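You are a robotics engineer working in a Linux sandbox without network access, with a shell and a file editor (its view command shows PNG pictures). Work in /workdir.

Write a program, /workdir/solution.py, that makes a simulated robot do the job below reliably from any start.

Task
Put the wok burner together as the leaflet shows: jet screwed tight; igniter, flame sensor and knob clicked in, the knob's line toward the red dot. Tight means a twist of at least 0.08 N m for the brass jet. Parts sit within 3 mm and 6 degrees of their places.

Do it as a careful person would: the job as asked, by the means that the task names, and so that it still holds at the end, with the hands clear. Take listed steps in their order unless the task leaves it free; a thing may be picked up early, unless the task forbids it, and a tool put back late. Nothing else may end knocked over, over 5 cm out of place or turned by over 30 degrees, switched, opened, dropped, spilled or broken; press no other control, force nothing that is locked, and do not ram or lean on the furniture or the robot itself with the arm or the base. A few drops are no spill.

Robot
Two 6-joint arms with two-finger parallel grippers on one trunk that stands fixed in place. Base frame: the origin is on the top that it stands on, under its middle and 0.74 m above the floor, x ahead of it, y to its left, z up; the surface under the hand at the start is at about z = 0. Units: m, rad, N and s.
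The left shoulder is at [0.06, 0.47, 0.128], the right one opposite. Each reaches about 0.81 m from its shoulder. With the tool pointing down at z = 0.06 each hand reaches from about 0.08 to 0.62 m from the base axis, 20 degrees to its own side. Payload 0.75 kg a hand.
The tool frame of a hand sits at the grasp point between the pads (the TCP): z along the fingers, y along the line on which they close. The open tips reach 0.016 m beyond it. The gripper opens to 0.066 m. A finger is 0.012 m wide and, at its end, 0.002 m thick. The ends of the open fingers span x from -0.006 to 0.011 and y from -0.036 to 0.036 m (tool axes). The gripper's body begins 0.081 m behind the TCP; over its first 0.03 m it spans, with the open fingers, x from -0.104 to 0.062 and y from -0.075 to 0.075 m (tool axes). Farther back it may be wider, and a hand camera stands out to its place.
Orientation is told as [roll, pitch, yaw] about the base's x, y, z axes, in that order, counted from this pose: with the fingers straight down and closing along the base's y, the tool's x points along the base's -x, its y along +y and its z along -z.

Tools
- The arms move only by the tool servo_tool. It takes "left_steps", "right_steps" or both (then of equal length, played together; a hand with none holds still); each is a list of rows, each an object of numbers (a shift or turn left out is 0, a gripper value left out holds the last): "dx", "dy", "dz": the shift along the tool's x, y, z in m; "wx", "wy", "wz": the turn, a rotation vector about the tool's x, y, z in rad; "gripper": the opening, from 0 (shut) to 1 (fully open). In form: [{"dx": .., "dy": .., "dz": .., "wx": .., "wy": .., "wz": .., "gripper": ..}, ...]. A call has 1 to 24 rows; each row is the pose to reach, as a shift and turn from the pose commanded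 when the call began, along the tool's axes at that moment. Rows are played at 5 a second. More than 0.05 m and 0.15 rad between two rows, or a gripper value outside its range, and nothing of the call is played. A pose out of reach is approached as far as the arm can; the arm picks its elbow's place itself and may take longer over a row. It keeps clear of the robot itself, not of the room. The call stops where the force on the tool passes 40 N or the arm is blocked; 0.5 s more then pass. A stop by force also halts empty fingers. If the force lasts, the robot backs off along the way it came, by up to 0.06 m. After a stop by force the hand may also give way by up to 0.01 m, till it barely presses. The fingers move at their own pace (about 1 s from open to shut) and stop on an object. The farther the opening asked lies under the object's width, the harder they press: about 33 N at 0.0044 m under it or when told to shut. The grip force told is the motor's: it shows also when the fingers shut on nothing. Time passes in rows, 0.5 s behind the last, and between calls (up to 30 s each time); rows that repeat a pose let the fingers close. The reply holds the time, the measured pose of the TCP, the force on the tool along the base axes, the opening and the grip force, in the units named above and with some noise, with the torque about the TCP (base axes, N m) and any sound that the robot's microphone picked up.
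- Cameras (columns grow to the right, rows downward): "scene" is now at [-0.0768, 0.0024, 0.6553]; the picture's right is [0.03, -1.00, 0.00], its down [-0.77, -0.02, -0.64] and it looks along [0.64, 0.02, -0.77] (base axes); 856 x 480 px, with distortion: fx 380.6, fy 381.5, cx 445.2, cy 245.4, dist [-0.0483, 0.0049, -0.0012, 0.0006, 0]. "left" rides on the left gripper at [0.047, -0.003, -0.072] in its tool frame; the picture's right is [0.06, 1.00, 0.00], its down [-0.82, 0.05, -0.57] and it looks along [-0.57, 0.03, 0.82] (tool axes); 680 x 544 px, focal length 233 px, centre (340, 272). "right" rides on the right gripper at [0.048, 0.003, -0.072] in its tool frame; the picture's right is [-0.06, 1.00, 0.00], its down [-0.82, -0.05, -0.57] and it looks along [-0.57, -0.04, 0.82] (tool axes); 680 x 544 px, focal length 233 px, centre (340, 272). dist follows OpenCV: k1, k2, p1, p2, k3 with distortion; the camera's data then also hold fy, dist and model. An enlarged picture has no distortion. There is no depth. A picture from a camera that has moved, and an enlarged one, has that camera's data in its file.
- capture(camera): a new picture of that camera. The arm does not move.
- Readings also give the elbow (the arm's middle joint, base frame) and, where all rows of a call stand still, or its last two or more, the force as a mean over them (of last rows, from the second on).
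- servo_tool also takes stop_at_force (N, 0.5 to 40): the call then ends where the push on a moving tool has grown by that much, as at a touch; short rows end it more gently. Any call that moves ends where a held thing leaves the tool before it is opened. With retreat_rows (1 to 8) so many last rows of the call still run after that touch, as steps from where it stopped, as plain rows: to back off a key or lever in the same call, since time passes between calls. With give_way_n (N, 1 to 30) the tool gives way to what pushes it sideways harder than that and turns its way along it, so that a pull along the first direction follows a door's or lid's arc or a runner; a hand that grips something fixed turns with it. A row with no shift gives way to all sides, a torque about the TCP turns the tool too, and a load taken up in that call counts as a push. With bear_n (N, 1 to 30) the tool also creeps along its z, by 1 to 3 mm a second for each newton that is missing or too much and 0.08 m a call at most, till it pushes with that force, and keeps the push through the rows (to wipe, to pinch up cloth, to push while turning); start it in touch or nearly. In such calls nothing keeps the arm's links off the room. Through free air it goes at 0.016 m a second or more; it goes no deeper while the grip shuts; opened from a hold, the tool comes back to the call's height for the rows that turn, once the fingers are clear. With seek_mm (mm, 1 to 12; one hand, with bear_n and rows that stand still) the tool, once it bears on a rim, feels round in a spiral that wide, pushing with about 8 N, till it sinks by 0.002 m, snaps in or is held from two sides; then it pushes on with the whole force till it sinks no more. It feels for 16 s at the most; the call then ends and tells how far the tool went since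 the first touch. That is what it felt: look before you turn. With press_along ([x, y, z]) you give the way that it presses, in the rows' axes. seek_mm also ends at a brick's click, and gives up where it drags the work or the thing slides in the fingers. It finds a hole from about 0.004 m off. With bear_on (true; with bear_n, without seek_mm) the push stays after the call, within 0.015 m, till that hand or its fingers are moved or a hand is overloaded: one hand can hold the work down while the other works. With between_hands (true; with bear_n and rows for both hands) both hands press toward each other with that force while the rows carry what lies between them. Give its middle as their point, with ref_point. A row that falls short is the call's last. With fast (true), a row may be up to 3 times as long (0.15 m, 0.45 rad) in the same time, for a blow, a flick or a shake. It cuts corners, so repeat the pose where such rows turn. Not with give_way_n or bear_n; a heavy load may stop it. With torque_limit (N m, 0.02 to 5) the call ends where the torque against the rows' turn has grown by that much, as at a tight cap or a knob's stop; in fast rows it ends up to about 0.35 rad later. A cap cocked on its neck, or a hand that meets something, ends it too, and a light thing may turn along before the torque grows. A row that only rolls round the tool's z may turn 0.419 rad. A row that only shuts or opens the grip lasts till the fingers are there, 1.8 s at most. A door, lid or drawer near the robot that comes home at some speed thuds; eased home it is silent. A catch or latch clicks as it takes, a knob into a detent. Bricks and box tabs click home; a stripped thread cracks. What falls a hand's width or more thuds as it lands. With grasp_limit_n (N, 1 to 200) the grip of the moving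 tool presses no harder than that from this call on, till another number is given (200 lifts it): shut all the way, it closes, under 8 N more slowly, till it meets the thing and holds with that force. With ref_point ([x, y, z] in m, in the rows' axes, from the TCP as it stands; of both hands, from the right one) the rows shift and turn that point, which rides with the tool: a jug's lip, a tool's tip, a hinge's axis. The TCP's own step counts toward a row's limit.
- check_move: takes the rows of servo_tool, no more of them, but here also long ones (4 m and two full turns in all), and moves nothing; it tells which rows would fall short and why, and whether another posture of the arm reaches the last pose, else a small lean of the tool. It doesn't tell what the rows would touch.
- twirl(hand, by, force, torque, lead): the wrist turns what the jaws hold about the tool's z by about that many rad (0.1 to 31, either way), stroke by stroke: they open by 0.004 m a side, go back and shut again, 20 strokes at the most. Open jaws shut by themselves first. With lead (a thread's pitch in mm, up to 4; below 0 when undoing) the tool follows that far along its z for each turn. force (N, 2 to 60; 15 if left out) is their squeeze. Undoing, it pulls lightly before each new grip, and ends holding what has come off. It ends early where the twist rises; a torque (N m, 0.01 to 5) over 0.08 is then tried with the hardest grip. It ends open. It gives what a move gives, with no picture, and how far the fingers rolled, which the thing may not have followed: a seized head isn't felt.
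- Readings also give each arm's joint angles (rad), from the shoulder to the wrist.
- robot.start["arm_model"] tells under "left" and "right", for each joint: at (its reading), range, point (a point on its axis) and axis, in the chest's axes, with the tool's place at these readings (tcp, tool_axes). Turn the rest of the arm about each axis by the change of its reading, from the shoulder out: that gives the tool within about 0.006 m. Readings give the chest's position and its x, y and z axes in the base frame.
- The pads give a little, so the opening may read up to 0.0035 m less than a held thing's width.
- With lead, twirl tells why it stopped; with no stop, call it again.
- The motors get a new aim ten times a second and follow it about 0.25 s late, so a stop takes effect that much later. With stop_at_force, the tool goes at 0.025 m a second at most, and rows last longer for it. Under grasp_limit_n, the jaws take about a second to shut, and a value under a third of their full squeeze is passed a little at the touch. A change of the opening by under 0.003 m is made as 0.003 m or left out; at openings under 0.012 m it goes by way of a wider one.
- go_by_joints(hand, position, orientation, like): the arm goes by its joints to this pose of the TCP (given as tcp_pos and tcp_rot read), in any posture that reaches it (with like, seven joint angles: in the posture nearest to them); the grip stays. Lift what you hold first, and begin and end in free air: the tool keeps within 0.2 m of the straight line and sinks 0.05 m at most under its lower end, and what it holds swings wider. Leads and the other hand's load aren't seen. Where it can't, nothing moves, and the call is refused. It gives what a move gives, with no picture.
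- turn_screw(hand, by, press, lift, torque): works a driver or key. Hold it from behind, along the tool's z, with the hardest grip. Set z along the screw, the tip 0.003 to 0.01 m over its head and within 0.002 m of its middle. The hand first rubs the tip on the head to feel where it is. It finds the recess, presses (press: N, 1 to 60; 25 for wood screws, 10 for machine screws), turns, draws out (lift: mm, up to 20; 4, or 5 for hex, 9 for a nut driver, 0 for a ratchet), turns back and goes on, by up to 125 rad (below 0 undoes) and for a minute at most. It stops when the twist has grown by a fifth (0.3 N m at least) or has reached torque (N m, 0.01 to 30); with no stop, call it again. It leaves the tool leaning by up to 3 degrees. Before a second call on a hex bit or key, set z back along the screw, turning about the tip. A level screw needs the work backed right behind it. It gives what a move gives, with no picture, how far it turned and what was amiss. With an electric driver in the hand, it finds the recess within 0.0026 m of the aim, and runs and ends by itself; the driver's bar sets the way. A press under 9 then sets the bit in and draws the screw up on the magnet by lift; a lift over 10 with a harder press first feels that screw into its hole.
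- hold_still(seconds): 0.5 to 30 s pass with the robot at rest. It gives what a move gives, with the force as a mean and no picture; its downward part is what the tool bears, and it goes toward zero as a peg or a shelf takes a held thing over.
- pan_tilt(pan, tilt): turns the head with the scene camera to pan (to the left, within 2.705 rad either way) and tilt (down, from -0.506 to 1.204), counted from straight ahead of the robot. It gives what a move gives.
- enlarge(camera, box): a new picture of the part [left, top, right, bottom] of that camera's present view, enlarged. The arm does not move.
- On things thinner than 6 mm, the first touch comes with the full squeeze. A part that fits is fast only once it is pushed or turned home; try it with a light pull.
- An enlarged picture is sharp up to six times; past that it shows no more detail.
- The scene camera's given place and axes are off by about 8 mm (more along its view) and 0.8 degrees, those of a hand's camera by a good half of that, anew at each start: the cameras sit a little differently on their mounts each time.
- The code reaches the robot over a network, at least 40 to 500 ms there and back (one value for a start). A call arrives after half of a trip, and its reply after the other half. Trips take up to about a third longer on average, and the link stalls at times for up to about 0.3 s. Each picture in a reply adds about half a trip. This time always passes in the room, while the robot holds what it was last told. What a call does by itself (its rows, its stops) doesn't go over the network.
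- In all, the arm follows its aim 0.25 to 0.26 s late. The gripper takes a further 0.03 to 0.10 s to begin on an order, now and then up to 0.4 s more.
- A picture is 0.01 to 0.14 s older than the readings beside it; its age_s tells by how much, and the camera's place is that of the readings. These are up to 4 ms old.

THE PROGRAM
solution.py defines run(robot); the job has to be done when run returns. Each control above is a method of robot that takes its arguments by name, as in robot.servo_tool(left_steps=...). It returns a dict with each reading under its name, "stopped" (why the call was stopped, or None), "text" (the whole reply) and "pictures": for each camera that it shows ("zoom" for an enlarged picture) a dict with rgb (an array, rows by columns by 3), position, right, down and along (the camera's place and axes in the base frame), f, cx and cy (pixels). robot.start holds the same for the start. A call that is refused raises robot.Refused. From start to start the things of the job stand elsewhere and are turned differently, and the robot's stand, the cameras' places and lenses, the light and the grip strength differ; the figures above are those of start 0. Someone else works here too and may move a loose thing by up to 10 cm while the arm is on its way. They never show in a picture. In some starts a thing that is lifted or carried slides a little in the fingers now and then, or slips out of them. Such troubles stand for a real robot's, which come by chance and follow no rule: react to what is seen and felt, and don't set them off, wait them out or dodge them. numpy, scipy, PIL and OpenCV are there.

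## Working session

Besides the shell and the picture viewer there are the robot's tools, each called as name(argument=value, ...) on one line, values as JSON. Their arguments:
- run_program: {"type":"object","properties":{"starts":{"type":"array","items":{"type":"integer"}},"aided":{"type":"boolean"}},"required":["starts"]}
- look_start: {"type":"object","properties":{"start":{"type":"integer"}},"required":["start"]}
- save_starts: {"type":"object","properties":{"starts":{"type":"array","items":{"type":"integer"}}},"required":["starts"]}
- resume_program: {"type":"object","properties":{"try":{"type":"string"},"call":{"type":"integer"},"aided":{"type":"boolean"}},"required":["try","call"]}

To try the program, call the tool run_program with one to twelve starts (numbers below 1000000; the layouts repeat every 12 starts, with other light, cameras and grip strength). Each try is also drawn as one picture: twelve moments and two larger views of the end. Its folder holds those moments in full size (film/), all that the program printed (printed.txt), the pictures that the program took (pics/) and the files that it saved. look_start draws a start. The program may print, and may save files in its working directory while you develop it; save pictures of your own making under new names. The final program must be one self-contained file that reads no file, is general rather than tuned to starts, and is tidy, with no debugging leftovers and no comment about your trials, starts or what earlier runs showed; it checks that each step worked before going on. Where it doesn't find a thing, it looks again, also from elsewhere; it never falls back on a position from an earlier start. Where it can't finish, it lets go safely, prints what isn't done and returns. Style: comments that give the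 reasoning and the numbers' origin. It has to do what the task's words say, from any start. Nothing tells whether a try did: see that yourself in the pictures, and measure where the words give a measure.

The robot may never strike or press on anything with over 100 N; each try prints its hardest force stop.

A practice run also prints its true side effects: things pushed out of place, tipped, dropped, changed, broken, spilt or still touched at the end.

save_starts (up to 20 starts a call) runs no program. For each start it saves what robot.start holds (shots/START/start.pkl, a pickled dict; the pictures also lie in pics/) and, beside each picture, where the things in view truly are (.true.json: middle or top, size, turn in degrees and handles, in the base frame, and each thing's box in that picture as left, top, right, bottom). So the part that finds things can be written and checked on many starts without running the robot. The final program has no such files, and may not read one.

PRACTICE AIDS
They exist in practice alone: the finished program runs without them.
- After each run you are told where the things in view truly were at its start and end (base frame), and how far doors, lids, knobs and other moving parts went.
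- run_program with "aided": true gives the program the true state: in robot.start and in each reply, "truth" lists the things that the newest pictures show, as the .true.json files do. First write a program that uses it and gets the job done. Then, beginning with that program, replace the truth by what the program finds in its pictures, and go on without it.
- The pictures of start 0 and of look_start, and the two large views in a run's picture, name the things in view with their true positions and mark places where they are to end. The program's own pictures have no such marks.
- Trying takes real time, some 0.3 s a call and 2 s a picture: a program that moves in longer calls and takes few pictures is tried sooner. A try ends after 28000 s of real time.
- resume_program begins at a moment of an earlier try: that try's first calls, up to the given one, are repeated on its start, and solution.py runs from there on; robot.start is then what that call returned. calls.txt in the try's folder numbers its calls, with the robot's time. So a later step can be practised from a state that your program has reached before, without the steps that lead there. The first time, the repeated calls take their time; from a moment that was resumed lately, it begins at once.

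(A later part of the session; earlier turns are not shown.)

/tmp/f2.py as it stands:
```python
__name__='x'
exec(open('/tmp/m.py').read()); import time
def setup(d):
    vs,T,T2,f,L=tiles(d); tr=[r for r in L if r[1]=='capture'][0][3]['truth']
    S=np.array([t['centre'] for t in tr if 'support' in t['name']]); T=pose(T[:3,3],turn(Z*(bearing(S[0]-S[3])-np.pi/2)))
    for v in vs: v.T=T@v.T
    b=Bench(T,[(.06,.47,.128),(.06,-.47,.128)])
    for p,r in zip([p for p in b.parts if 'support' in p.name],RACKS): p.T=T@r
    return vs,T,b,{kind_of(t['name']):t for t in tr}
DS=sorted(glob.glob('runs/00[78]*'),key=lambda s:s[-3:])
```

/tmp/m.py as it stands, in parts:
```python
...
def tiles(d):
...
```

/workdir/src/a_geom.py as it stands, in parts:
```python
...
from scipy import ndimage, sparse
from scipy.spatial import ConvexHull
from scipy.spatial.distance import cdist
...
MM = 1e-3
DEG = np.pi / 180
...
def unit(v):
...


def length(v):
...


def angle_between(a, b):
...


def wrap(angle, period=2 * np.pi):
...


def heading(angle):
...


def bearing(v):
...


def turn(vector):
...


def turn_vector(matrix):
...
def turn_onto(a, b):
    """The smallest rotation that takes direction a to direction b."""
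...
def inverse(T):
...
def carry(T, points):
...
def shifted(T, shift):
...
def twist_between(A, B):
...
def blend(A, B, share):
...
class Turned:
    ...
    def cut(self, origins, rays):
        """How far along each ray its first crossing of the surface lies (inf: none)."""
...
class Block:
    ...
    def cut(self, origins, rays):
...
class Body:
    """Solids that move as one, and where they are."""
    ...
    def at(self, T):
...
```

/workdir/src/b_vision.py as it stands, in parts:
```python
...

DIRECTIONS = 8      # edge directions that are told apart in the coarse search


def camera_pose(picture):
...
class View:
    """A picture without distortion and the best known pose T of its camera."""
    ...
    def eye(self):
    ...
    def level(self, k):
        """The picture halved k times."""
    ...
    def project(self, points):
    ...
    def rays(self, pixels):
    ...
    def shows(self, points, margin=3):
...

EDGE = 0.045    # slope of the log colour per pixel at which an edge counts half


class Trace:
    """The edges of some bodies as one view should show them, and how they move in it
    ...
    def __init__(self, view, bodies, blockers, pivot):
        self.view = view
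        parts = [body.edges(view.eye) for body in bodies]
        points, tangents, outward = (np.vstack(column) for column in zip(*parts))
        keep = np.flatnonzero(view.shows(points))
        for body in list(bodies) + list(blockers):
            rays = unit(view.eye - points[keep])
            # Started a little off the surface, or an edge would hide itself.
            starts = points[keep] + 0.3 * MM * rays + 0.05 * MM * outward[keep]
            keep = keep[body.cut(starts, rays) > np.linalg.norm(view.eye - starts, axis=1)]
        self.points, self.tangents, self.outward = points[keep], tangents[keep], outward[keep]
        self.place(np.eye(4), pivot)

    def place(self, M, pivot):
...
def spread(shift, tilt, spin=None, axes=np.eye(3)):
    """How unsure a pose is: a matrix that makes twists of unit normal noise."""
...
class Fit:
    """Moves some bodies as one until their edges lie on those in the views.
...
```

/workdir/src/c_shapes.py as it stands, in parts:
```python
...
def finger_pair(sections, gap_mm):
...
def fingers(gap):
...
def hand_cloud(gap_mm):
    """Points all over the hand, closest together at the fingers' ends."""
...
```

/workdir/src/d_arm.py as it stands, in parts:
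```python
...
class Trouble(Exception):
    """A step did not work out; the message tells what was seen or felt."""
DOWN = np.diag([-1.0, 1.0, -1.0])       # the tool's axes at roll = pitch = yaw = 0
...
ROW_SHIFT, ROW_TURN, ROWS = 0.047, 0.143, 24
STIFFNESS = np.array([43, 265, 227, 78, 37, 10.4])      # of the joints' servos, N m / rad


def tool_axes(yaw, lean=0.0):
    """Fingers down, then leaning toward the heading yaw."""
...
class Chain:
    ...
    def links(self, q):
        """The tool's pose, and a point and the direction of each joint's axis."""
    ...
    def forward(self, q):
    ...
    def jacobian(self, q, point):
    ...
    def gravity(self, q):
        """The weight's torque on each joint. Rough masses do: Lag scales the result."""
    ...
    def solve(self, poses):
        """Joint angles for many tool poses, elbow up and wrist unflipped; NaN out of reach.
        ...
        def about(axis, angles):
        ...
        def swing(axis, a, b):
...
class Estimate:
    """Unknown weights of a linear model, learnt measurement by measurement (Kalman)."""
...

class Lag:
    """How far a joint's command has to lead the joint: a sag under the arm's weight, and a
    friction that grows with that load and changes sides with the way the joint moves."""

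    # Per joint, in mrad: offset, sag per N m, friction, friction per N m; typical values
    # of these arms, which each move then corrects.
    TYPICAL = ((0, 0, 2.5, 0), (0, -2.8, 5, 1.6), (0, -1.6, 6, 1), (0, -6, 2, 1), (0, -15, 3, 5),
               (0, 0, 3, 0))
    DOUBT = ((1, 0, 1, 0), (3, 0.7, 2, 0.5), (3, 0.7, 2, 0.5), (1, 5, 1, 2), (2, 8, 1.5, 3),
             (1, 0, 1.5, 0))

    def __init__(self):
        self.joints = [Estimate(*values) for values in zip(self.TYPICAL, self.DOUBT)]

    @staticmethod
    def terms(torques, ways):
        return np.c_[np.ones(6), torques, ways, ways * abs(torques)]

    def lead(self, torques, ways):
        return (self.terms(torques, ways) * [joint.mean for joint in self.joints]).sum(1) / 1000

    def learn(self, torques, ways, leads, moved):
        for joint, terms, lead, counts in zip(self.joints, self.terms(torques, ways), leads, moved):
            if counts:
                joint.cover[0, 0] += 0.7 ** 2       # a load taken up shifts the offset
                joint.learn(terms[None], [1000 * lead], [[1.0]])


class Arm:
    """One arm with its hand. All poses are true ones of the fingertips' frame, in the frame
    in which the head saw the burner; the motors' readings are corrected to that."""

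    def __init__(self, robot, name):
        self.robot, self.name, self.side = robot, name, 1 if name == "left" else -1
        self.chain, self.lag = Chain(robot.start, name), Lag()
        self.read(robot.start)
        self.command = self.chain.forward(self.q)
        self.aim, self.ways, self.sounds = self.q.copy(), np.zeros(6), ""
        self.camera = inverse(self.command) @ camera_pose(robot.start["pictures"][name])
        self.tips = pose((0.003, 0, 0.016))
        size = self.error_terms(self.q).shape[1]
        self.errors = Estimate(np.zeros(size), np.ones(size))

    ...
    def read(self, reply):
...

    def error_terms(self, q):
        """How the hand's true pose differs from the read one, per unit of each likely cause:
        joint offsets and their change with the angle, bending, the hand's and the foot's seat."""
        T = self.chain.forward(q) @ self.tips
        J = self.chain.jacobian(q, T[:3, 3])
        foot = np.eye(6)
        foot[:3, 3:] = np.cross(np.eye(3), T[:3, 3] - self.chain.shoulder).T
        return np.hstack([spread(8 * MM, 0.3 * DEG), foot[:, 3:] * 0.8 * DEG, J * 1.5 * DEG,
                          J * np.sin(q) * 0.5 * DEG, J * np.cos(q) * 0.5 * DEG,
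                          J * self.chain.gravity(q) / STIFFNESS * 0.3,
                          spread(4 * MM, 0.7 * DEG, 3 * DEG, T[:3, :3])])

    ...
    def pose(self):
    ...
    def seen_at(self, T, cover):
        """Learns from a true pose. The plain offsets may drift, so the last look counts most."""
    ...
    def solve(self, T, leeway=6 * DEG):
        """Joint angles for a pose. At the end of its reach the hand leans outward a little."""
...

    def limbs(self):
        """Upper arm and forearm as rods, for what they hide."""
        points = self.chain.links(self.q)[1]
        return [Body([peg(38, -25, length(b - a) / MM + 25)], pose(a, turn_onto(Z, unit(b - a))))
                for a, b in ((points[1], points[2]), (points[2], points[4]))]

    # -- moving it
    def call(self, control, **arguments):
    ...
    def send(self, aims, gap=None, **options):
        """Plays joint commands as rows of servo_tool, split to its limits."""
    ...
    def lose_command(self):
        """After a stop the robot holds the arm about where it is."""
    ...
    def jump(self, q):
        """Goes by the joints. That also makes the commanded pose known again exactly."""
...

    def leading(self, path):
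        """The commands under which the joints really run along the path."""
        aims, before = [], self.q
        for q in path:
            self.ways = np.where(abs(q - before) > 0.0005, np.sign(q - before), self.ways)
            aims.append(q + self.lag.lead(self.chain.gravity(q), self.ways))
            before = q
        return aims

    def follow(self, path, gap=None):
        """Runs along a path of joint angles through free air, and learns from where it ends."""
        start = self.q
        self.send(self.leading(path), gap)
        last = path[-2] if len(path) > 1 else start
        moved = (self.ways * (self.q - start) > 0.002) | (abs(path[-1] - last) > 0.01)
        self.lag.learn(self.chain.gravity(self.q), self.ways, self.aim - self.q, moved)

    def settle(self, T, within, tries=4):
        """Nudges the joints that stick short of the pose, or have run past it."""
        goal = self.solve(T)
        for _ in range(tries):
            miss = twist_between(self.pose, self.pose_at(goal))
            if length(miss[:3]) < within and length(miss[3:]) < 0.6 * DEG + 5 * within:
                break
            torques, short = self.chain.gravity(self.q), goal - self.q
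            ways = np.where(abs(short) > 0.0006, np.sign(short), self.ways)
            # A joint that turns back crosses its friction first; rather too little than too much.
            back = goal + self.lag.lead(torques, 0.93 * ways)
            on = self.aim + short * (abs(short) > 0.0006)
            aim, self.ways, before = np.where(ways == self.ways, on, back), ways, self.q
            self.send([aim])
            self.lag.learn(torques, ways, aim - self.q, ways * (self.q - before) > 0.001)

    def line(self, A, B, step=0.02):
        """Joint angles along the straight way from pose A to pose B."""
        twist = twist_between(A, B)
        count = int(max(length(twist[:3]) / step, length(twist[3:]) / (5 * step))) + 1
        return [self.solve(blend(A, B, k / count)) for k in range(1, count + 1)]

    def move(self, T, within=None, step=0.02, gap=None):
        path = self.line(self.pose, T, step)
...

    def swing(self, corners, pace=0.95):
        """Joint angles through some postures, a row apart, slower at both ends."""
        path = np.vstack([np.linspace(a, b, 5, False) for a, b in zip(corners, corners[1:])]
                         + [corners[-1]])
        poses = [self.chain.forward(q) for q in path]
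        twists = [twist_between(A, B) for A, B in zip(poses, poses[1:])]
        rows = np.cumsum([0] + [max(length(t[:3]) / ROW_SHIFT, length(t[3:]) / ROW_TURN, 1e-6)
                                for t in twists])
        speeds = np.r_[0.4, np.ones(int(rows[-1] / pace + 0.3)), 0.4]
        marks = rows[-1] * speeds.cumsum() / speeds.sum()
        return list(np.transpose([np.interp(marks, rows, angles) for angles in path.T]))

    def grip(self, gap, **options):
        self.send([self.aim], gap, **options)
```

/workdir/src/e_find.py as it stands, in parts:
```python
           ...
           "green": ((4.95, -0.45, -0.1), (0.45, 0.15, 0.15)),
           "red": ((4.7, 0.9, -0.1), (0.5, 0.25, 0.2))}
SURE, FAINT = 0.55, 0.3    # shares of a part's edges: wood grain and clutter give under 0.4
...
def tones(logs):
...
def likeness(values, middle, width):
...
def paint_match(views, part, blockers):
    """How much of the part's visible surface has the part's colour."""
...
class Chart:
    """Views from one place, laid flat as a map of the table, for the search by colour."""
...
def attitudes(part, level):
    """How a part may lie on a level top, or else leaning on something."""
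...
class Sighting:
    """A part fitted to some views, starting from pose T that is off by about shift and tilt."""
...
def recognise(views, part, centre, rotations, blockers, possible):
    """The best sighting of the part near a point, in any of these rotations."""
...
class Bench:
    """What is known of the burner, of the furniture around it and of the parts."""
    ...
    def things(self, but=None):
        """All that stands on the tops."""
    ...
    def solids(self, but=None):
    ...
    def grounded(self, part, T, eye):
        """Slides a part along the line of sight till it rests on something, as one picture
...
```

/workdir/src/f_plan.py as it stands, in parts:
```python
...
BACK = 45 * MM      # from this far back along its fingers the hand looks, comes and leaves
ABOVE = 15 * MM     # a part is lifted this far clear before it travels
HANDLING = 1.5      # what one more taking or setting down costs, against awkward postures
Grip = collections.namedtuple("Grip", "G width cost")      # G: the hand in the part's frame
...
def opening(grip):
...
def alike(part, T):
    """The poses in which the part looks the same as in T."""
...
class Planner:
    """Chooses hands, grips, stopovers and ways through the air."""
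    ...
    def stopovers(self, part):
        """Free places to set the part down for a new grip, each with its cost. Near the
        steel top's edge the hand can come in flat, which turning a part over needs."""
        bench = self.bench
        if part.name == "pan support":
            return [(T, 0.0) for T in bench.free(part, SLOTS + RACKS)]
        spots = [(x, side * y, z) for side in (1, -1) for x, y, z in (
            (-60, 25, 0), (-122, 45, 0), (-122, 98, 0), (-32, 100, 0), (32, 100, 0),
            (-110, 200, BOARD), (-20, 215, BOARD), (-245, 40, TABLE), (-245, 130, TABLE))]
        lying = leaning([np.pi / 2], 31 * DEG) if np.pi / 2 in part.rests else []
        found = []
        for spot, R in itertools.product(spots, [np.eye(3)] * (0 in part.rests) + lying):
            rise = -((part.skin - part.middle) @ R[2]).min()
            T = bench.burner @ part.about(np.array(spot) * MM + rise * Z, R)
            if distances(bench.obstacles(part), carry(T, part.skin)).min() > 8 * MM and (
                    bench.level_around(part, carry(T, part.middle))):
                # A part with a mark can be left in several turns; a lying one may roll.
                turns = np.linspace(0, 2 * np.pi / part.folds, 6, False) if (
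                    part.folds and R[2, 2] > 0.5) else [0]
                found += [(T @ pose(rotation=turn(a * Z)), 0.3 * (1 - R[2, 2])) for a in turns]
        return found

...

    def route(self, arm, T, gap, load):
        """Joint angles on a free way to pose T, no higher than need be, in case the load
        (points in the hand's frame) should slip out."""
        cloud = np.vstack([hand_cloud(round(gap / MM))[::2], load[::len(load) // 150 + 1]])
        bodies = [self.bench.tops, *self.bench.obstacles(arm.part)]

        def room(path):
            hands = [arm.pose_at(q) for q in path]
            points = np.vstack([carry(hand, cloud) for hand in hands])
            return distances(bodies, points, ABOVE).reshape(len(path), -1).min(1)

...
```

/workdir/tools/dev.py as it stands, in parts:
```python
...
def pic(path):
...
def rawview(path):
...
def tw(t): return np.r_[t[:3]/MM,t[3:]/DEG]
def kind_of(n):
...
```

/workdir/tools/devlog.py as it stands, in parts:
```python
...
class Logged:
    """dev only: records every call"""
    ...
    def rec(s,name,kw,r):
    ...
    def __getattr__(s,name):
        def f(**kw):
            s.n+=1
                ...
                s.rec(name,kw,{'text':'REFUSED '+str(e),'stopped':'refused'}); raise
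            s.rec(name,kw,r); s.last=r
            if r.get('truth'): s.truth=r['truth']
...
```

```bash
cd /workdir && python3 - <<'E'
s=open('src/d_arm.py').read()
a=s.index("class Lag:"); b=s.index("class Arm:")
s=s[:a]+'''class Lag:
    """How far a joint's command has to lead the joint: a sag under the arm's weight, and a
    friction that grows with that load and changes sides with the way the joint moves."""

    # Per joint, in mrad: offset, sag per N m, friction, friction per N m; typical values
    # of these arms, which each move then corrects.
    TYPICAL = ((0, 0, 2.7, 0), (0, -2.7, 6, 1.5), (0, -1.3, 3.5, 0.6), (0, -15, 2.2, 1),
               (0, -10, 4, 2), (0, 0, 3.5, 0))
    DOUBT = ((1, 0, 0.7, 0), (3, 0.6, 2, 0.5), (3, 0.6, 1.5, 0.4), (1, 6, 0.7, 2), (2, 8, 1, 3),
             (1, 0, 1, 0))

    def __init__(self):
        self.weights = Estimate(np.ravel(self.TYPICAL) / 1000, np.ravel(self.DOUBT) / 1000)

    @staticmethod
    def terms(torques, ways):
        return block_diag(*np.c_[np.ones(6), torques, ways, ways * abs(torques)])

    def lead(self, torques, ways):
        return self.terms(torques, ways) @ self.weights.mean

    def learn(self, torques, ways, leads, noise, drift, slid):
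        """Only joints that slid up to the end of the move tell their lead."""
        self.weights.cover[::4, ::4] += drift ** 2 * np.eye(6)
        self.weights.learn(self.terms(torques, ways)[slid], leads[slid], noise[slid][:, slid])


'''+s[b:]
s=s.replace('''        self.aim, self.ways, self.sounds = self.q.copy(), np.zeros(6), ""
        self.camera = inverse(self.command) @ camera_pose(robot.start["pictures"][name])
        self.tips = pose((0.003, 0, 0.016))
''','''        self.aim, self.ways = self.q.copy(), np.zeros(6)
        self.tips = pose((0.003, 0, 0.016))
        self.lens = Lens(robot, name)
        self.mount = inverse(self.command) @ camera_pose(robot.start["pictures"][name])
        self.eye = inverse(self.tips) @ self.mount      # the camera in the hand's frame
        self.part, self.grip, self.parked = None, None, False
''')
s=s.replace('''    def error_terms(self, q):''','''    def view(self, points=None):
        """A picture by the hand's camera. Its given pose is finer than the joints' readings."""
        picture = self.lens.shoot(self.pose @ self.eye, points)
        T = self.chain.forward(self.q)
        J = self.chain.jacobian(self.q, T[:3, 3])
        miss = twist_between(T, camera_pose(picture) @ inverse(self.mount))
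        self.q = self.q + np.linalg.lstsq(J, miss, rcond=1e-3)[0]
        return View(picture, self.pose @ self.eye)

    def error_terms(self, q):''')
s=s.replace('''    def limbs(self):
        """Upper arm and forearm as rods, for what they hide."""
        points = self.chain.links(self.q)[1]
        return [Body([peg(38, -25, length(b - a) / MM + 25)], pose(a, turn_onto(Z, unit(b - a))))
                for a, b in ((points[1], points[2]), (points[2], points[4]))]
''','''    def fingers(self):
        return Body(fingers(self.gap), self.pose)

    def limbs(self):
        """The hand, and upper arm and forearm as rods, for what they hide from the head."""
        points = self.chain.links(self.q)[1]
        return [self.fingers(), Body(PALM, self.pose)] + [
            Body([peg(38, -25, length(b - a) / MM + 25)], pose(a, turn_onto(Z, unit(b - a))))
            for a, b in ((points[1], points[2]), (points[2], points[4]))]
''')
a=s.index("    def leading(self, path):"); b=s.index("    def swing(self")
s=s[:a]+'''    def leading(self, path):
        """The commands under which the joints really run along the path. The robot's own
        commands scatter by a few mrad, so a joint that is to stay is kept amid its friction."""
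        path = np.array([self.q, *path])
        aims, moving = [], np.ptp(path, axis=0) > 0.0015
        for before, q in zip(path, path[1:]):
            self.ways = np.where(abs(q - before) > 1e-4, np.sign(q - before), self.ways) * moving
            aims.append(q + self.lag.lead(self.chain.gravity(q), self.ways))
        return aims + aims[-1:]     # one row more lets the arm come to rest

    def follow(self, path, gap=None):
        """Runs along a path of joint angles through free air, and learns from where it ends."""
        way = np.array([self.q, *path])
        self.send(self.leading(path), gap)
        slid = (self.ways * (self.q - way)).max(0) > RUN_UP / 2
        # That scatter turns the tool by some 3 mrad but shifts it by only a third of a mm.
        scatter = np.linalg.solve(self.chain.jacobian(self.q, self.command[:3, 3]),
                                  spread(0.35 * MM, 0.003))
        drift = 0.0004 + 0.004 * min(length(way[-1] - way[0]), 0.5)
        self.lag.learn(self.chain.gravity(self.q), self.ways, self.aim - self.q,
                       scatter @ scatter.T, drift, slid)

    def line(self, T, step):
        """Joint angles along the straight way to pose T."""
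        start = self.pose
        twist = twist_between(start, T)
        count = int(max(length(twist[:3]) / step, length(twist[3:]) / (5 * step))) + 1
        path = [self.solve(blend(start, T, k / count)) for k in range(1, count + 1)]
        if abs(np.diff([self.q] + path, axis=0)).max() > 1:
            raise Trouble(f"the {self.name} wrist would have to flip")
        return path

    def move(self, T, step=12 * MM):
        self.follow(self.line(T, step))

    def feel(self, T, step=4 * MM):
        """Moves straight to a pose that may lie beyond a touch."""
        self.send(self.leading(self.line(T, step)))

    def approach(self, T, back, within):
        """Comes to pose T from the offset back. Only a joint that slides ends where it is
        told, so all get a run-up; what is learnt from a miss corrects the next attempt."""
        goal = self.solve(T)
        way = goal - self.solve(shifted(T, back))
        before = goal - np.copysign(np.maximum(abs(way), RUN_UP), way)
        for attempt in range(4):
            self.follow([before, before, (before + goal) / 2, goal])
            if length((T - self.pose)[:3, 3] / within) < 1 + 0.3 * attempt:
                break

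    def push(self, force):
        """Leans on what the hand touches with this force. The joints are springs, so a mere
        shift of the command would push sideways as well."""
        torques = self.chain.jacobian(self.q, self.pose[:3, 3])[:3].T @ force
        self.ways = np.clip(torques / STIFFNESS / 0.005, -1, 1)
        aim = self.q + torques / STIFFNESS + self.lag.lead(self.chain.gravity(self.q), self.ways)
        self.send([(self.aim + aim) / 2, aim, aim])

'''+s[b:]
s=s.replace('''    def grip(self, gap, **options):
        self.send([self.aim], gap, **options)
''','''    def jaws(self, gap):
        self.send([self.aim], gap)
''')
s=s.replace("STIFFNESS = np.array([43, 265, 227, 78, 37, 10.4])      # of the joints' servos, N m / rad","STIFFNESS = np.array([43, 265, 227, 78, 37, 10.4])      # of the joints' servos, N m / rad\nRUN_UP = np.array([4, 6, 9, 6, 9, 6]) / 1000            # thrice the scatter of their commands, rad")
open('src/d_arm.py','w').write(s.rstrip()+'\n')
s=open('src/a_geom.py').read()
s=s.replace("from scipy.spatial import ConvexHull","from scipy.linalg import block_diag\nfrom scipy.spatial import ConvexHull")
open('src/a_geom.py','w').write(s)
s=open('src/b_vision.py').read()
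s=s.replace('''EDGE = 0.045    # slope of the log colour per pixel at which an edge counts half


''','''class Lens:
    """Takes whole or enlarged pictures with one camera."""

    def __init__(self, robot, name):
        self.robot, self.name = robot, name
        self.frame = View(robot.start["pictures"][name], None)

    def shoot(self, T, points=None):
        """With points: enlarged till they just fit, as seen from camera pose T, by six at most."""
        if points is None:
            return self.robot.capture(camera=self.name)["pictures"][self.name]
        self.frame.T, size = T, self.frame.size
        pixels = self.frame.project(points)[0].clip(0, size)
        half = size * np.clip((np.ptp(pixels, axis=0) / size).max(), 1 / 6, 1) / 2
        middle = ((pixels.min(0) + pixels.max(0)) / 2).clip(half, size - half)
        area = np.r_[middle - half, middle + half].round().astype(int).tolist()
        return self.robot.enlarge(camera=self.name, box=area)["pictures"]["zoom"]


''').replace('''DIRECTIONS = 8      # edge directions that are told apart in the coarse search
''','''DIRECTIONS = 8      # edge directions that are told apart in the coarse search
EDGE = 0.045        # slope of the log colour per pixel at which an edge counts half
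''')
open('src/b_vision.py','w').write(s)
E
cat > src/g_see.py <<'E'


# ----------------------------------------------------------------------------- looking

def around(centre, radius):
    """Points on a ball: what an enlarged picture has to take in."""
    return centre + radius * unit(list(itertools.product((-1, 0, 1), repeat=3)))


def misfit(part, T, goal):
    """How far a part's middle is from where it would be at the goal, and by what angle."""
    if part.folds:
        angle = min(length(turn_vector((other @ inverse(T))[:3, :3])) for other in alike(part, goal))
    else:
        angle = angle_between(T[:3, 2], goal[:3, 2])
    return length(carry(T, part.middle) - carry(goal, part.middle)), angle


class Eyes:
    """All that is done with the three cameras."""

    def __init__(self, robot, arms):
        self.robot, self.arms, self.lens = robot, arms, Lens(robot, "scene")
        self.head, self.pan, self.bench = None, None, None
        self.refuted = collections.defaultdict(list)    # where a close look found no such part

    def head_view(self, points):
        return View(self.lens.shoot(self.head, points), self.head)

    def limbs(self):
        return [limb for arm in self.arms for limb in arm.limbs()]

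    def overview(self, pan):
        """Six enlarged pictures that cover the arms' reach. The burner in them tells the
        head's true pose; its first sighting, set level, defines the frame."""
        turned = pan != self.pan
        if turned:
            self.robot.pan_tilt(pan=pan, tilt=0.95)
            self.head, self.pan = camera_pose(self.lens.shoot(None)), None
        views = [self.head_view(list(itertools.product(xs, ys, (0, 0.04))))
                 for xs in ((0.08, 0.34), (0.3, 0.68))
                 for ys in ((-0.6, -0.16), (-0.2, 0.24), (0.2, 0.64))]
        if turned:
            seen = self.find_burner(views)
            if self.bench is None:
                self.bench = Bench(pose(seen[:3, 3], turn(bearing(seen[:3, 0]) * Z)),
                                   [arm.chain.shoulder for arm in self.arms])
            self.head, self.pan = self.bench.burner @ inverse(seen) @ self.head, pan
            for view in views:
                view.T = self.head
        return views

    def find_burner(self, views):
        """Fits the burner's fittings around each round red patch, in any turn."""
        dots = []
        for view in views:
            red = likeness(tones(view.level(0)), *COLOURS["red"])
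            blobs = cv2.GaussianBlur(red, (0, 0), 3) - 2 * cv2.GaussianBlur(red, (0, 0), 12)
            v, u = np.nonzero((blobs == ndimage.maximum_filter(blobs, 25)) & (blobs > 0.02))
            for merit, ray in zip(blobs[v, u], view.rays(np.c_[u, v])):
                # The robot stands on the table, so the steel top is about that much above zero.
                dots.append((merit, view.eye + ray * (-TABLE * MM - view.eye[2]) / ray[2]))
        dots = [dot for _, dot in sorted(dots, key=lambda entry: -entry[0])[:4]]
        for yaw, dot in itertools.product(sorted(range(-180, 180, 12), key=abs), dots):
            T = pose(dot, turn(yaw * DEG * Z)) @ place(-DOT_X, 0, 0)
            unsure = spread((3 * MM, 3 * MM, 15 * MM), 0, axes=turn_onto(Z, unit(dot - views[0].eye)))
            near = [view for view in views if view.shows(around(T[:3, 3], 0.07)).any()]
            fit = Fit(near, [Body(FITTINGS, T)], [], dot, unsure + spread(0, DEG, 5 * DEG), 3 * MM)
            T = fit.M @ T
            fit = Fit(near, [Body(FITTINGS, T)], [], dot, spread(12 * MM, DEG), MM, search=False)
            if fit.support > SURE:
                return fit.M @ T
        raise Trouble("the burner is not to be seen")

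    def survey(self, views, hiders):
        """Checks that the loose parts in these views lie where they did, and seeks the rest."""
        bench, loose = self.bench, [part for part in self.bench.parts if part.seat is None]
        for part in loose:
            if part.T is not None and not self.lies_at(views, part, part.T, hiders):
                part.T = None
        for part in loose:
            if part.name == "pan support" and part.T is None:
                part.T = next((T for T in bench.free(part, RACKS[::-1] + SLOTS)
                               if self.lies_at(views, part, T, hiders, unseen=False)), None)
        missing = sorted((part for part in loose if part.T is None), key=lambda part: -part.radius)
        chart = Chart(views, bench.tops) if missing else None
        for part in missing:
            part.T = next((T for T in bench.search(chart, part, hiders) if all(
                length(carry(T, part.middle) - spot) > 12 * MM for spot in self.refuted[part])), None)

    def lies_at(self, views, part, T, hiders, unseen=True):
        """Whether the views show the part in that pose; unseen where they can't tell."""
        centre, blockers = carry(T, part.middle), self.bench.solids(part) + hiders
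        views = [view for view in views if view.shows(centre)]
        fit = Fit(views, [part.at(T)], blockers, centre, spread(3 * MM, 3 * DEG))
        if fit.count < 25:
            return unseen
        return fit.support > FAINT and paint_match(views, part.at(fit.M @ T), blockers) > 0.15

    def find_fingers(self, arm, views):
        """The camera sits some mm off its given place; the open fingers in its pictures
        tell where."""
        views = [copy.copy(view) for view in views]
        for grain, search in ((2.5 * MM, True), (0.7 * MM, False)):
            for view in views:
                view.T = arm.eye
            ends, roots = (Body(finger_pair(sections, arm.gap / MM), np.eye(4), MM)
                           for sections in (FINGER_END, FINGER_ROOT))
            fit = Fit(views, [ends], [roots], arm.eye[:3, 3], spread(5 * MM, 0.5 * DEG), grain, search)
            if fit.support < SURE:
                raise Trouble(f"the {arm.name} camera does not show its fingers")
            arm.eye = inverse(fit.M) @ arm.eye

    def find_hand(self, arm, views):
        """Corrects the arm's model by the burner and the parts on it as its camera sees them."""
        bench, here, doubt = self.bench, arm.pose, arm.doubt()
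        marks = [bench.fittings] + [part for part in bench.parts if part.seat is not None]
        blockers = [arm.fingers()] + [thing for thing in bench.things() if thing not in marks]
        grain = float(np.clip(length(doubt[:3]) / 2, MM, 4 * MM))
        fit = Fit(views, marks, blockers, here[:3, 3], doubt, grain)
        if fit.support < 0.4:
            return False
        arm.seen_at(inverse(fit.M) @ here, fit.cover)
        for view in views:
            view.T = arm.pose @ arm.eye
        return True

    def inspect(self, arm, part, shift):
        """A close look at a lying part, which is thought to be within about shift of part.T."""
        bench = self.bench
        view = arm.view(around(part.centre, part.radius + 3 * shift + 4 * MM))
        blockers = bench.solids(part) + [arm.fingers()]
        tilt, starts = max(shift / part.radius, 2 * DEG), [part.T]
        if part.rests.max() > 0 and not part.reversible and not part.folds:
            starts.append(part.about(part.centre, part.T[:3, :3] @ DOWN))
        seen = max((Sighting([view], part, T, blockers, shift, tilt) for T in starts),
                   key=lambda sighting: sighting.merit)
        if seen.support < SURE:
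            other = recognise([view], part, part.centre, attitudes(part, False), blockers,
                              lambda T: bench.grounded(part, T, view.eye) is not None)
            seen = other if other and other.merit > seen.merit + 0.05 else seen
        if seen.support < FAINT or paint_match([view], part.at(seen.T), blockers) < 0.1:
            self.refuted[part].append(part.centre)
            part.T = None
            raise Trouble(f"the {part.name} is not where it was seen")
        # Where it seems to hover or be sunk, either the arm is lower or higher than thought,
        # or the distance is off, which rests on a size known to about 0.1 mm.
        held, T = inverse(arm.pose) @ seen.T, bench.grounded(part, seen.T, view.eye)
        if T is not None and abs(T[2, 3] - seen.T[2, 3]) < 12 * MM:
            vague = 0.1 * MM * length(part.centre - view.eye) / part.skin[:, 0].max() + 0.3 * MM
            arm.seen_at(shifted(arm.pose, (T - seen.T)[2, 3] * Z),
                        np.diag([1, 1, vague / 3, 1, 1, 1]) ** 2)
            T = bench.grounded(part, arm.pose @ held, (arm.pose @ arm.eye)[:3, 3])
        part.T = arm.pose @ held
        if T is not None and length((T - part.T)[:3, 3]) < 6 * MM:
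            part.T = T

    def measure(self, arm, part, shift, tilt):
        """Finds the hand over the burner, and then a held or placed part, from the hand and
        from the head: each view gives the distance that the other lacks."""
        held = arm.part is part
        if held:
            part.T = arm.pose @ inverse(arm.grip.G)
        views = [arm.view(), arm.view(around(part.centre, part.radius + 15 * MM))]
        self.find_hand(arm, views)
        if held:
            part.T = arm.pose @ inverse(arm.grip.G)
        views = [views[1], self.head_view(around(part.centre, part.radius + 25 * MM))]
        blockers = self.bench.solids(part) + self.limbs()
        seen = Sighting(views, part, part.T, blockers, shift, tilt)
        if seen.support < SURE:
            wider = Sighting(views, part, part.T, blockers, 3 * shift, 3 * tilt)
            seen = wider if wider.support > seen.support + 0.05 else seen
        if seen.support < FAINT:
            raise Trouble(f"the {part.name} is not to be seen at the {arm.name} hand")
        part.T = seen.T
        if held:
            arm.grip = arm.grip._replace(G=inverse(part.T) @ arm.pose)
E
cat > src/h_work.py <<'E'


# ----------------------------------------------------------------------------- the job

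class Job:
    def __init__(self, robot):
        self.robot, self.arms = robot, [Arm(robot, name) for name in ("left", "right")]
        self.eyes, self.bench, self.planner = Eyes(robot, self.arms), None, None

    # -- getting about

    @staticmethod
    def parking(arm):
        """High beside its own shoulder, an arm is clear of the work and of the head's view."""
        return pose(arm.chain.shoulder + (0.19, arm.side * 0.08, 0.2), tool_axes(0))

    def park(self, arm):
        if not arm.parked:
            arm.follow(self.planner.route(arm, self.parking(arm), arm.gap))
            arm.parked = True

    def travel(self, arm, T, gap=None):
        """One arm works at a time, so they cannot meet."""
        for other in self.arms:
            if other is not arm:
                self.park(other)
        arm.parked = False
        arm.follow(self.planner.route(arm, T, max(gap or 0, arm.gap)), gap)

    def prepare(self):
        for arm in self.arms:
            arm.jump(arm.solve(self.parking(arm)))
            arm.parked = True
        views = self.eyes.overview(0.0)
        self.bench = self.eyes.bench
        self.planner = Planner(self.bench, self.arms, self.eyes.head[:3, 3])
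        self.eyes.survey(views, self.eyes.limbs())
        for arm in self.arms:
            self.calibrate(arm)

    def calibrate(self, arm):
        """Looks at the burner from postures that differ in every joint, the first ones high
        enough for an arm that is some 30 mm from where it reads."""
        found = 0
        for k, (spot, yaw, lean) in enumerate((
                ((-0.03, 0.06, 0.13), -45, 23), ((-0.04, 0.24, 0.13), -75, 54),
                ((-0.2, 0.14, 0.08), -20, 25), ((-0.09, 0.08, 0.07), 20, 0),
                ((-0.09, 0.08, 0.07), -80, 0))):
            self.travel(arm, pose(self.bench.burner[:3, 3] + np.multiply(spot, (1, arm.side, 1)),
                                  tool_axes(arm.side * yaw * DEG, lean * DEG)))
            view = arm.view()
            if k == 0:
                self.eyes.find_fingers(arm, [view, arm.lens.frame])
                view.T = arm.pose @ arm.eye
            found += self.eyes.find_hand(arm, [view])
        if found < 3:
            raise Trouble(f"the {arm.name} camera does not show the burner")

    def seek(self, part):
        for arm in self.arms:
            self.park(arm)
        self.eyes.survey(self.eyes.overview(0.0), self.eyes.limbs())
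        if part.T is None:
            raise Trouble(f"the {part.name} is nowhere to be seen")

    # -- handling a part

    def take(self, part, seat, shunned):
        """Picks the part up, and tells where it is to go next."""
        for _ in range(3):
            leg = self.planner.leg(part, seat, shunned)
            arm, G, part.T = leg.arm, leg.grip.G, leg.start
            self.travel(arm, part.T @ G @ pose(-BACK * Z), opening(leg.grip))
            self.eyes.inspect(arm, part, 3.5 * MM)
            shift, angle = misfit(part, part.T, leg.start)
            if shift < 8 * MM and angle < 8 * DEG:
                break
        else:
            raise Trouble(f"the {part.name} seems to lie differently at each look")
        arm.move(part.T @ G @ pose(-18 * MM * Z))
        before = part.T
        self.eyes.inspect(arm, part, 1.2 * MM)
        shift, angle = misfit(part, part.T, before)
        if shift > 6 * MM or angle > 12 * DEG:
            raise Trouble(f"the {part.name} lies differently from close by")
        H = part.T @ G
        shunned.append(H)
        arm.move(H, 6 * MM)
        if length((arm.pose - H)[:3, 3] / (2 * MM, 2 * MM, MM)) > 1:
            arm.approach(H, -7 * MM * H[:3, 2], (1.5 * MM, 1.5 * MM, 0.8 * MM))
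        arm.jaws(0)
        if not -5 * MM < arm.gap - leg.grip.width < 2.5 * MM:
            raise Trouble(f"the fingers shut to {arm.gap / MM:.0f} mm on the {part.name}")
        # Shutting centres the part between the fingers; the other ways it stays as it lay.
        G = inverse(part.T) @ arm.pose
        G[:3, 3] -= G[:3, 1] * (G[:3, 1] @ (G - leg.grip.G)[:3, 3])
        arm.part, arm.grip = part, leg.grip._replace(G=G)
        arm.feel(shifted(arm.pose, (part.depth + ABOVE) * Z), 8 * MM)
        shunned.pop()
        return leg

    @staticmethod
    def hand_over(arm, leg, height):
        """The hand's pose that has the part, as it sits in the fingers now, above its goal."""
        goal = leg.goal
        if not arm.part.folds:
            R = (goal @ leg.grip.G @ inverse(arm.grip.G))[:3, :3]
            goal = pose(goal[:3, 3], turn_onto(R[:, 2], goal[:3, 2]) @ R)
        return shifted(goal @ arm.grip.G, height * Z)

    def put(self, part, leg):
        arm = leg.arm
        guided = leg.final or part.name == "pan support"
        rim = part.depth if guided else 0.0
        self.travel(arm, self.hand_over(arm, leg, rim + ABOVE))
        self.eyes.measure(arm, part, 1.5 * MM, 3 * DEG)
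        if guided:
            self.insert(part, leg)
        else:
            arm.move(self.hand_over(arm, leg, 4 * MM))
            arm.feel(self.hand_over(arm, leg, -0.5 * MM))
        if leg.final and part.fastening == "thread":
            self.screw(arm)
        if leg.final and part.fastening == "click":
            self.click(arm, leg)
        self.let_go(arm)
        part.T = leg.goal
        if leg.final:
            self.eyes.measure(arm, part, MM, 2 * DEG)
            shift, angle = misfit(part, part.T, leg.goal)
            if shift > 2 * MM or angle > 4 * DEG:
                raise Trouble(f"the {part.name} sits {shift / MM:.1f} mm and "
                              f"{angle / DEG:.0f} degrees off its place")
            part.seat = leg.goal

    def proud(self, arm, leg):
        """How far the held part is above its goal."""
        return (arm.pose @ inverse(arm.grip.G) - leg.goal)[2, 3]

    def insert(self, part, leg):
        arm = leg.arm
        for attempt in range(4):
            for _ in range(3):
                arm.approach(self.hand_over(arm, leg, part.depth + 2.5 * MM), 5 * MM * Z,
                             (0.5 * MM, 0.5 * MM, 2 * MM))
                self.eyes.measure(arm, part, 0.7 * MM, 1.5 * DEG)
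                if length((part.T - leg.goal)[:2, 3]) < 0.8 * MM and (
                        misfit(part, part.T, leg.goal)[1] < 2 * DEG):
                    break
            arm.feel(self.hand_over(arm, leg, -4 * MM), 3 * MM)
            if self.proud(arm, leg) < (part.depth - 1.5 * MM if part.fastening else 1.5 * MM):
                return
            arm.feel(self.hand_over(arm, leg, part.depth + 7 * MM))
            self.eyes.measure(arm, part, MM, 3 * DEG)
        raise Trouble(f"the {part.name} does not go in")

    def screw(self, arm):
        arm.call("twirl", hand=arm.name, by=31, force=25, torque=0.14, lead=1)
        arm.lose_command()

    def click(self, arm, leg):
        for force in range(8, 50, 6):
            arm.push(-force * Z)
            if "click" in arm.reply["text"]:
                return
        raise Trouble(f"the {arm.part.name} does not click")

    def let_go(self, arm):
        """Takes the strain off the arm, so that it does not spring, opens and backs away."""
        part, grip = arm.part, arm.grip
        arm.push(0 * Z)
        part.T = arm.pose @ inverse(grip.G)
        arm.part = arm.grip = None
        arm.jaws(opening(grip))
        arm.move(arm.pose @ pose(-BACK * Z))

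    def recover(self):
        for arm in self.arms:
            if arm.part:
                self.let_go(arm)
            elif not arm.parked:
                arm.move(arm.pose @ pose(-20 * MM * Z))

    def install(self, part):
        seat, shunned = self.bench.free(part, part.seats)[0], []
        for _ in range(8):
            try:
                if part.T is None:
                    self.seek(part)
                self.put(part, self.take(part, seat, shunned))
            except Trouble as trouble:
                print(f"{trouble}; trying again")
                self.recover()
            if part.seat is not None:
                return
        raise Trouble(f"the {part.name} could not be fitted")

    def work(self):
        self.prepare()
        for part in self.bench.parts:
            self.install(part)
        for arm in self.arms:
            self.park(arm)
E
python3 - <<'E'
s=open('/workdir/src/f_plan.py').read()
s=s.replace('''    def route(self, arm, T, gap, load):
        """Joint angles on a free way to pose T, no higher than need be, in case the load
        (points in the hand's frame) should slip out."""
        cloud = np.vstack([hand_cloud(round(gap / MM))[::2], load[::len(load) // 150 + 1]])
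''','''    def route(self, arm, T, gap):
        """Joint angles on a free way to pose T, no higher than need be, in case the load
        should slip out."""
        cloud = hand_cloud(round(gap / MM))[::2]
        if arm.part:
            load = arm.part.skin[::len(arm.part.skin) // 150 + 1]
            cloud = np.vstack([cloud, carry(inverse(arm.grip.G), load)])
''')
open('/workdir/src/f_plan.py','w').write(s)
s=open('/workdir/src/b_vision.py').read()
s=s.replace('''            keep = keep[body.cut(starts, rays) > np.linalg.norm(view.eye - starts, axis=1)]
''','''            # The last 35 mm before a hand's camera are its own housing.
            free = np.linalg.norm(view.eye - starts, axis=1) - 35 * MM
            keep = keep[body.cut(starts, rays) > free]
''')
open('/workdir/src/b_vision.py','w').write(s)
E
cat > tools/hooks.py <<'E'
# dev only: logs what the job sees and does
import time, traceback
from devlog import Logged
cv2.setNumThreads(1)
class Stop(BaseException): pass
D=type('D',(),{})(); D.out=None; D.job=None; D.rec=None; D.t0=time.time(); D.fits=[]; D.maxtrouble=99; D.troubles=0
def say(*a):
    print('%4d %5.0f'%(D.robot.n,D.robot.t),*a,file=D.out,flush=True)
def truth_of(part):
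    ts=[t for t in (D.robot.truth or []) if kind_of(t['name'])==kind_of(part.name)]
    return min(ts,key=lambda t:length(t['centre']-part.centre)) if ts and part.T is not None else None
def vs_truth(part):
    t=truth_of(part)
    if not t or D.base is None: return ''
    e=(part.centre-D.job.bench.burner[:3,3])-(t['centre']-D.base)
    return 'ERR %s tilt %.0f/%d'%((e/MM).round(1),angle_between(part.T[:3,2],Z)/DEG,t['tilt'])
def snapshot(job):
    b=job.eyes.bench
    return dict(burner=b.burner,parts=[(p.T,p.seat) for p in b.parts],head=job.eyes.head,pan=job.eyes.pan,base=D.base,
      arms=[dict({k:copy.deepcopy(v) for k,v in a.__dict__.items() if k in('q','gap','command','aim','ways','mount','eye','parked')},errors=(a.errors.mean.copy(),a.errors.cover.copy()),lag=(a.lag.weights.mean.copy(),a.lag.weights.cover.copy()),part=a.part and b.parts.index(a.part),grip=a.grip and tuple(a.grip)) for a in job.arms])
def restore(job,s):
    e=job.eyes; b=job.bench=e.bench=Bench(s['burner'],[a.chain.shoulder for a in job.arms]); e.head,e.pan=s['head'],s['pan']; D.base=s['base']
    for p,(T,seat) in zip(b.parts,s['parts']): p.T,p.seat=T,seat
    for a,d in zip(job.arms,s['arms']):
        d=copy.deepcopy(d); a.errors.mean,a.errors.cover=d.pop('errors'); a.lag.weights.mean,a.lag.weights.cover=d.pop('lag')
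        k,g=d.pop('part'),d.pop('grip'); a.part=None if k is None else b.parts[k]; a.grip=g and Grip(*g); a.__dict__.update(d)
    job.planner=Planner(b,job.arms,e.head[:3,3])
def hook(cls,name,after,snap=False):
    f=getattr(cls,name)
    def g(self,*a,**k):
        n0=len(D.fits); t0=time.process_time(); D.n0=n=D.robot.n; before=snap and snapshot(D.job); r=None; err=''
        try: r=f(self,*a,**k); return r
        except Trouble as e: err=' !!'+str(e); raise
        finally:
            try:
                msg=after(self,r,*a)
                if msg is not None: say(name,msg,' '.join('%.2f/%d'%x for x in D.fits[n0:][-6:]),'(%.1fs)'%(time.process_time()-t0),err)
                if snap and D.rec:
                    P=D.job.bench.parts
                    pickle.dump((n,D.robot.n,name,[('arm',x.name) if isinstance(x,Arm) else ('part',P.index(x)) if isinstance(x,Part) else None if isinstance(x,(Leg,list)) else x for x in a],before,snapshot(D.job)),D.rec); D.rec.flush()
            except Exception as e: say(name,'hook failed',repr(e),err)
    setattr(cls,name,g)
_fi=Fit.__init__
def _fit(self,*a,**k): _fi(self,*a,**k); D.fits.append((self.support,self.count))
Fit.__init__=_fit
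def rel(T): return (carry(inverse(D.job.eyes.bench.burner),T[:3,3])/MM).round(1)
def legtext(P,leg,part,*a):
    if leg is None: return part.name
    tot,n,st=P.debug; out=''
    for k,(node,h,Tp,g,c) in enumerate(st):
        H=Tp@g.G
        if k%2==0: out+=' | %s th%.0f'%(h[0].upper(),np.arctan2(-g.G[2,0],-g.G[2,2])/DEG)
        out+=' %s[lean%.0f c%.1f]'%('' if node<2 or k%2==0 else rel(Tp).round(),np.sign(-H[2,0])*np.arccos(np.clip(-H[2,2],-1,1))/DEG,c-HANDLING)
    return '%s n%d tot %.1f%s'%(part.name,n,tot,out)
_sa=Arm.seen_at
def _seen(self,T,cover):
    p=self.pose; _sa(self,T,cover); say('   seen_at',self.name,tw(twist_between(p,T)).round(1),'left',tw(twist_between(self.pose,T)).round(1))
Arm.seen_at=_seen
def extra(arm):
    t=[l for l in arm.reply['text'].split('\n') if l.split(':')[0] not in arm.reply and l.strip()]
    return 'F%s gap %.1f %s'%(arm.reply[arm.name+'_ft_force'],arm.gap/MM,' '.join(t))
def parttext(e,r,arm,part,*a):
    if part.T is None: return part.name+' none'
    return '%s %s at %s tilt %.1f yaw %.1f %s'%(arm.name,part.name,rel(part.T),angle_between(part.T[:3,2],Z)/DEG,wrap(bearing(part.T[:3,0])-bearing(e.bench.burner[:3,0]))/DEG,vs_truth(part))+(' inhand %s'%tw(twist_between(inverse(D.leg.grip.G),inverse(arm.grip.G))).round(1) if arm.part and D.leg else '')
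def _leg(P,leg,*a): D.leg=leg; return legtext(P,leg,*a)
D.leg=None
hook(Planner,'leg',_leg)
hook(Eyes,'find_burner',lambda e,r,*a:str(r[:3,3]))
hook(Eyes,'find_fingers',lambda e,r,arm,*a:str(tw(twist_between(inverse(arm.tips)@arm.mount,arm.eye))))
hook(Eyes,'find_hand',lambda e,r,*a:str(r))
hook(Eyes,'survey',lambda e,r,*a:'\n'+''.join('      %s %s\n'%(p.name,'NONE' if p.T is None else vs_truth(p) or rel(p.T)) for p in e.bench.parts if p.seat is None))
hook(Eyes,'inspect',parttext,True); hook(Eyes,'measure',parttext,True)
for _n in('move','feel','approach'): hook(Arm,_n,lambda a,r,T,*x:'%s miss %s %s'%(a.name,tw(twist_between(T,a.pose)).round(1),extra(a)))
hook(Arm,'jaws',lambda a,r,*x:extra(a)); hook(Arm,'push',lambda a,r,f:'%.0f %s %s'%(length(f),rel(a.pose),extra(a)))
hook(Job,'travel',lambda j,r,a,T,*x:'%s miss %s'%(a.name,tw(twist_between(T,a.pose)).round(1)))
hook(Job,'screw',lambda j,r,a,*x:'%s %s'%(rel(a.pose),extra(a)))
hook(Job,'take',lambda j,r,p,*x:p.name,True)
hook(Job,'install',lambda j,r,p,*x:'======== %s %s wall %.0f'%(p.name,'DONE' if p.seat is not None else 'FAILED',time.time()-D.t0),True)
_rec=Job.recover
def _recover(self,*a):
    D.troubles+=1; say('RECOVER',traceback.format_exc(limit=0).strip())
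    if D.troubles>D.maxtrouble: raise Stop()
    _rec(self,*a)
Job.recover=_recover
def records(d):
    out=[]
    with open(d+'/rec.pkl','rb') as f:
        while True:
            try: out.append(pickle.load(f))
            except Exception: return out
def devjob(robot,resume=None):
    D.robot=robot=Logged(robot); D.out=open('out.txt','w'); D.rec=open('rec.pkl','wb'); D.t0=time.time()
    if resume:
        d='/workdir/runs/'+resume[0]; robot.start=dict(load(d)[0][3],pictures={c:pic(d+'/pics/000_%s.png'%c) for c in('scene','left','right')})
    B=[t for t in robot.start.get('truth',[]) if 'base' in t['name']]
    D.base=np.array(B[0]['centre'])+.0125*heading((B[0]['yaw']+90)*DEG)+[0,0,.013] if B else None
    D.job=job=Job(robot)
    if resume: restore(job,[r for r in records(d) if r[0]==resume[1]][-1][4])
    return job
E
python3 - <<'E'
s=open('/workdir/tools/devlog.py').read()
s=s.replace("s.n=0\n","s.n=0; s.t=0\n").replace("s.rec(name,kw,r); s.last=r","s.rec(name,kw,r); s.last=r; s.t=r.get('t',s.t)")
open('/workdir/tools/devlog.py','w').write(s)
E
cat > solution.py <<'E'
exec(open('/workdir/tools/dev.py').read()); exec(open('/workdir/tools/hooks.py').read())
def run(robot):
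    job=devjob(robot); D.maxtrouble=0
    try: job.work()
    except Stop: pass
E
cat > /tmp/r1.py <<'E'
exec(open('/tmp/f2.py').read())
for d in DS:
    vs,T,T2,f,L=tiles(d); raw=[rawview(v.name) for v in vs]
    v=raw[1]; px=v.project(carry(T2,[-.084,0,0]))[0].round().astype(int); t0=time.time()
    S=Eyes.find_burner(None,raw); print(tones(v.level(0)[px[1],px[0]]),tw(twist_between(T2,S)),round(time.time()-t0,1))
E
python3 /tmp/r1.py
```

```text
[ 4.74  1.09 -0.16] [-0.  0.  0.  0.  0.  0.] 0.5
[ 4.69  0.92 -0.04] [ 0.03  0.   -0.05 -0.   -0.01 -0.  ] 0.5
[ 4.63  1.22 -0.28] [ 0.02 -0.01 -0.03 -0.02 -0.01 -0.01] 0.5
[4.45 0.91 0.05] [-0.01  0.    0.01 -0.    0.    0.  ] 0.6
[ 4.74  1.03 -0.03] [ 0.  0. -0. -0.  0. -0.] 0.5
[ 4.68  1.11 -0.13] [ 0.    0.   -0.01 -0.   -0.   -0.  ] 0.5
[4.61 0.96 0.26] [-0.01 -0.    0.02 -0.    0.   -0.  ] 0.5
[4.57 0.99 0.1 ] [ 0. -0. -0. -0. -0. -0.] 0.5
[ 4.65  0.93 -0.1 ] [ 0.01 -0.   -0.02 -0.01 -0.   -0.  ] 0.5
[ 4.7   0.88 -0.06] [ 0.04 -0.   -0.04 -0.01  0.   -0.  ] 0.5
[ 4.68  1.   -0.01] [ 0.01 -0.01 -0.01 -0.01 -0.   -0.01] 0.5
[ 4.78  0.79 -0.15] [ 0.01 -0.   -0.02 -0.   -0.   -0.  ] 0.5
```

```bash
cd /workdir && sed -i 's/"red": ((4.7, 0.9, -0.1), (0.5, 0.25, 0.2))/"red": ((4.7, 1, -0.05), (0.5, 0.3, 0.3))/' src/e_find.py && sed -i 's|finger_pair(sections, arm.gap / MM)|finger_pair(sections, OPEN / MM)|' src/g_see.py && cat > tools/last.sh <<'E'
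#!/bin/bash
# prints the folders of the latest run
n=$(ls /workdir/runs | sort | tail -1 | cut -d_ -f1); ls -d /workdir/runs/${n}_*
E
chmod +x tools/last.sh
```

```text
(no output)
```

run_program(starts=[120], aided=true)

```text
start 120: the program ran to its end; ended at 156 s after 82 calls; force stops 0; side effects: ring body is still touched; picture: runs/011_start120/film.png
truly, at the start (base frame, m): grey mixing tube middle [0.274, 0.262, 0.017], turned -40.0 degrees; grey burner head middle [0.428, 0.256, 0.016], turned -93.0 degrees; large brass flame ring middle [0.423, 0.433, 0.01], turned 141.0 degrees; black cover ring middle [0.249, 0.425, 0.01], turned 109.0 degrees; small brass crown middle [0.303, -0.154, 0.013], turned -93.0 degrees; black centre disc middle [0.299, -0.239, 0.011], turned -93.0 degrees; black pan support arm middle [0.433, -0.15, 0.043], turned -3.0 degrees; black pan support arm middle [0.431, -0.21, 0.043], turned -3.0 degrees; black pan support arm middle [0.428, -0.27, 0.043], turned -3.0 degrees; black pan support arm middle [0.425, -0.33, 0.043], turned -3.0 degrees; green bezel middle [0.3, -0.329, 0.014], turned -93.0 degrees; brass jet middle [0.201, -0.178, 0.012], turned -89.0 degrees; white igniter middle [0.247, -0.155, 0.01], turned -96.0 degrees; copper flame sensor middle [0.18, -0.39, 0.002], turned -96.0 degrees; black control knob middle [0.135, -0.27, 0.003], turned 133.0 degrees; steel burner base middle [0.347, 0.044, 0.036], turned -93.0 degrees
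truly, at the end (base frame, m): grey mixing tube middle [0.274, 0.262, 0.017], turned -40.0 degrees; grey burner head middle [0.428, 0.256, 0.016], turned -93.0 degrees; large brass flame ring middle [0.423, 0.433, 0.01], turned 141.0 degrees; black cover ring middle [0.249, 0.425, 0.01], turned 109.0 degrees; small brass crown middle [0.303, -0.154, 0.013], turned -93.0 degrees; black centre disc middle [0.299, -0.239, 0.011], turned -93.0 degrees; black pan support arm middle [0.433, -0.15, 0.043], turned -3.0 degrees; black pan support arm middle [0.431, -0.21, 0.043], turned -3.0 degrees; black pan support arm middle [0.428, -0.27, 0.043], turned -3.0 degrees; black pan support arm middle [0.425, -0.33, 0.043], turned -3.0 degrees; green bezel middle [0.3, -0.329, 0.014], turned -93.0 degrees; brass jet middle [0.359, 0.042, 0.064], turned 114.0 degrees; white igniter middle [0.248, -0.156, 0.01], turned -69.0 degrees; copper flame sensor middle [0.18, -0.391, 0.001], turned -87.0 degrees; black control knob middle [0.135, -0.27, 0.003], turned 133.0 degrees; steel burner base middle [0.346, 0.043, 0.036], turned -93.0 degrees
the jet sits 2.1 mm and 1 degrees off its place; trying again
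```

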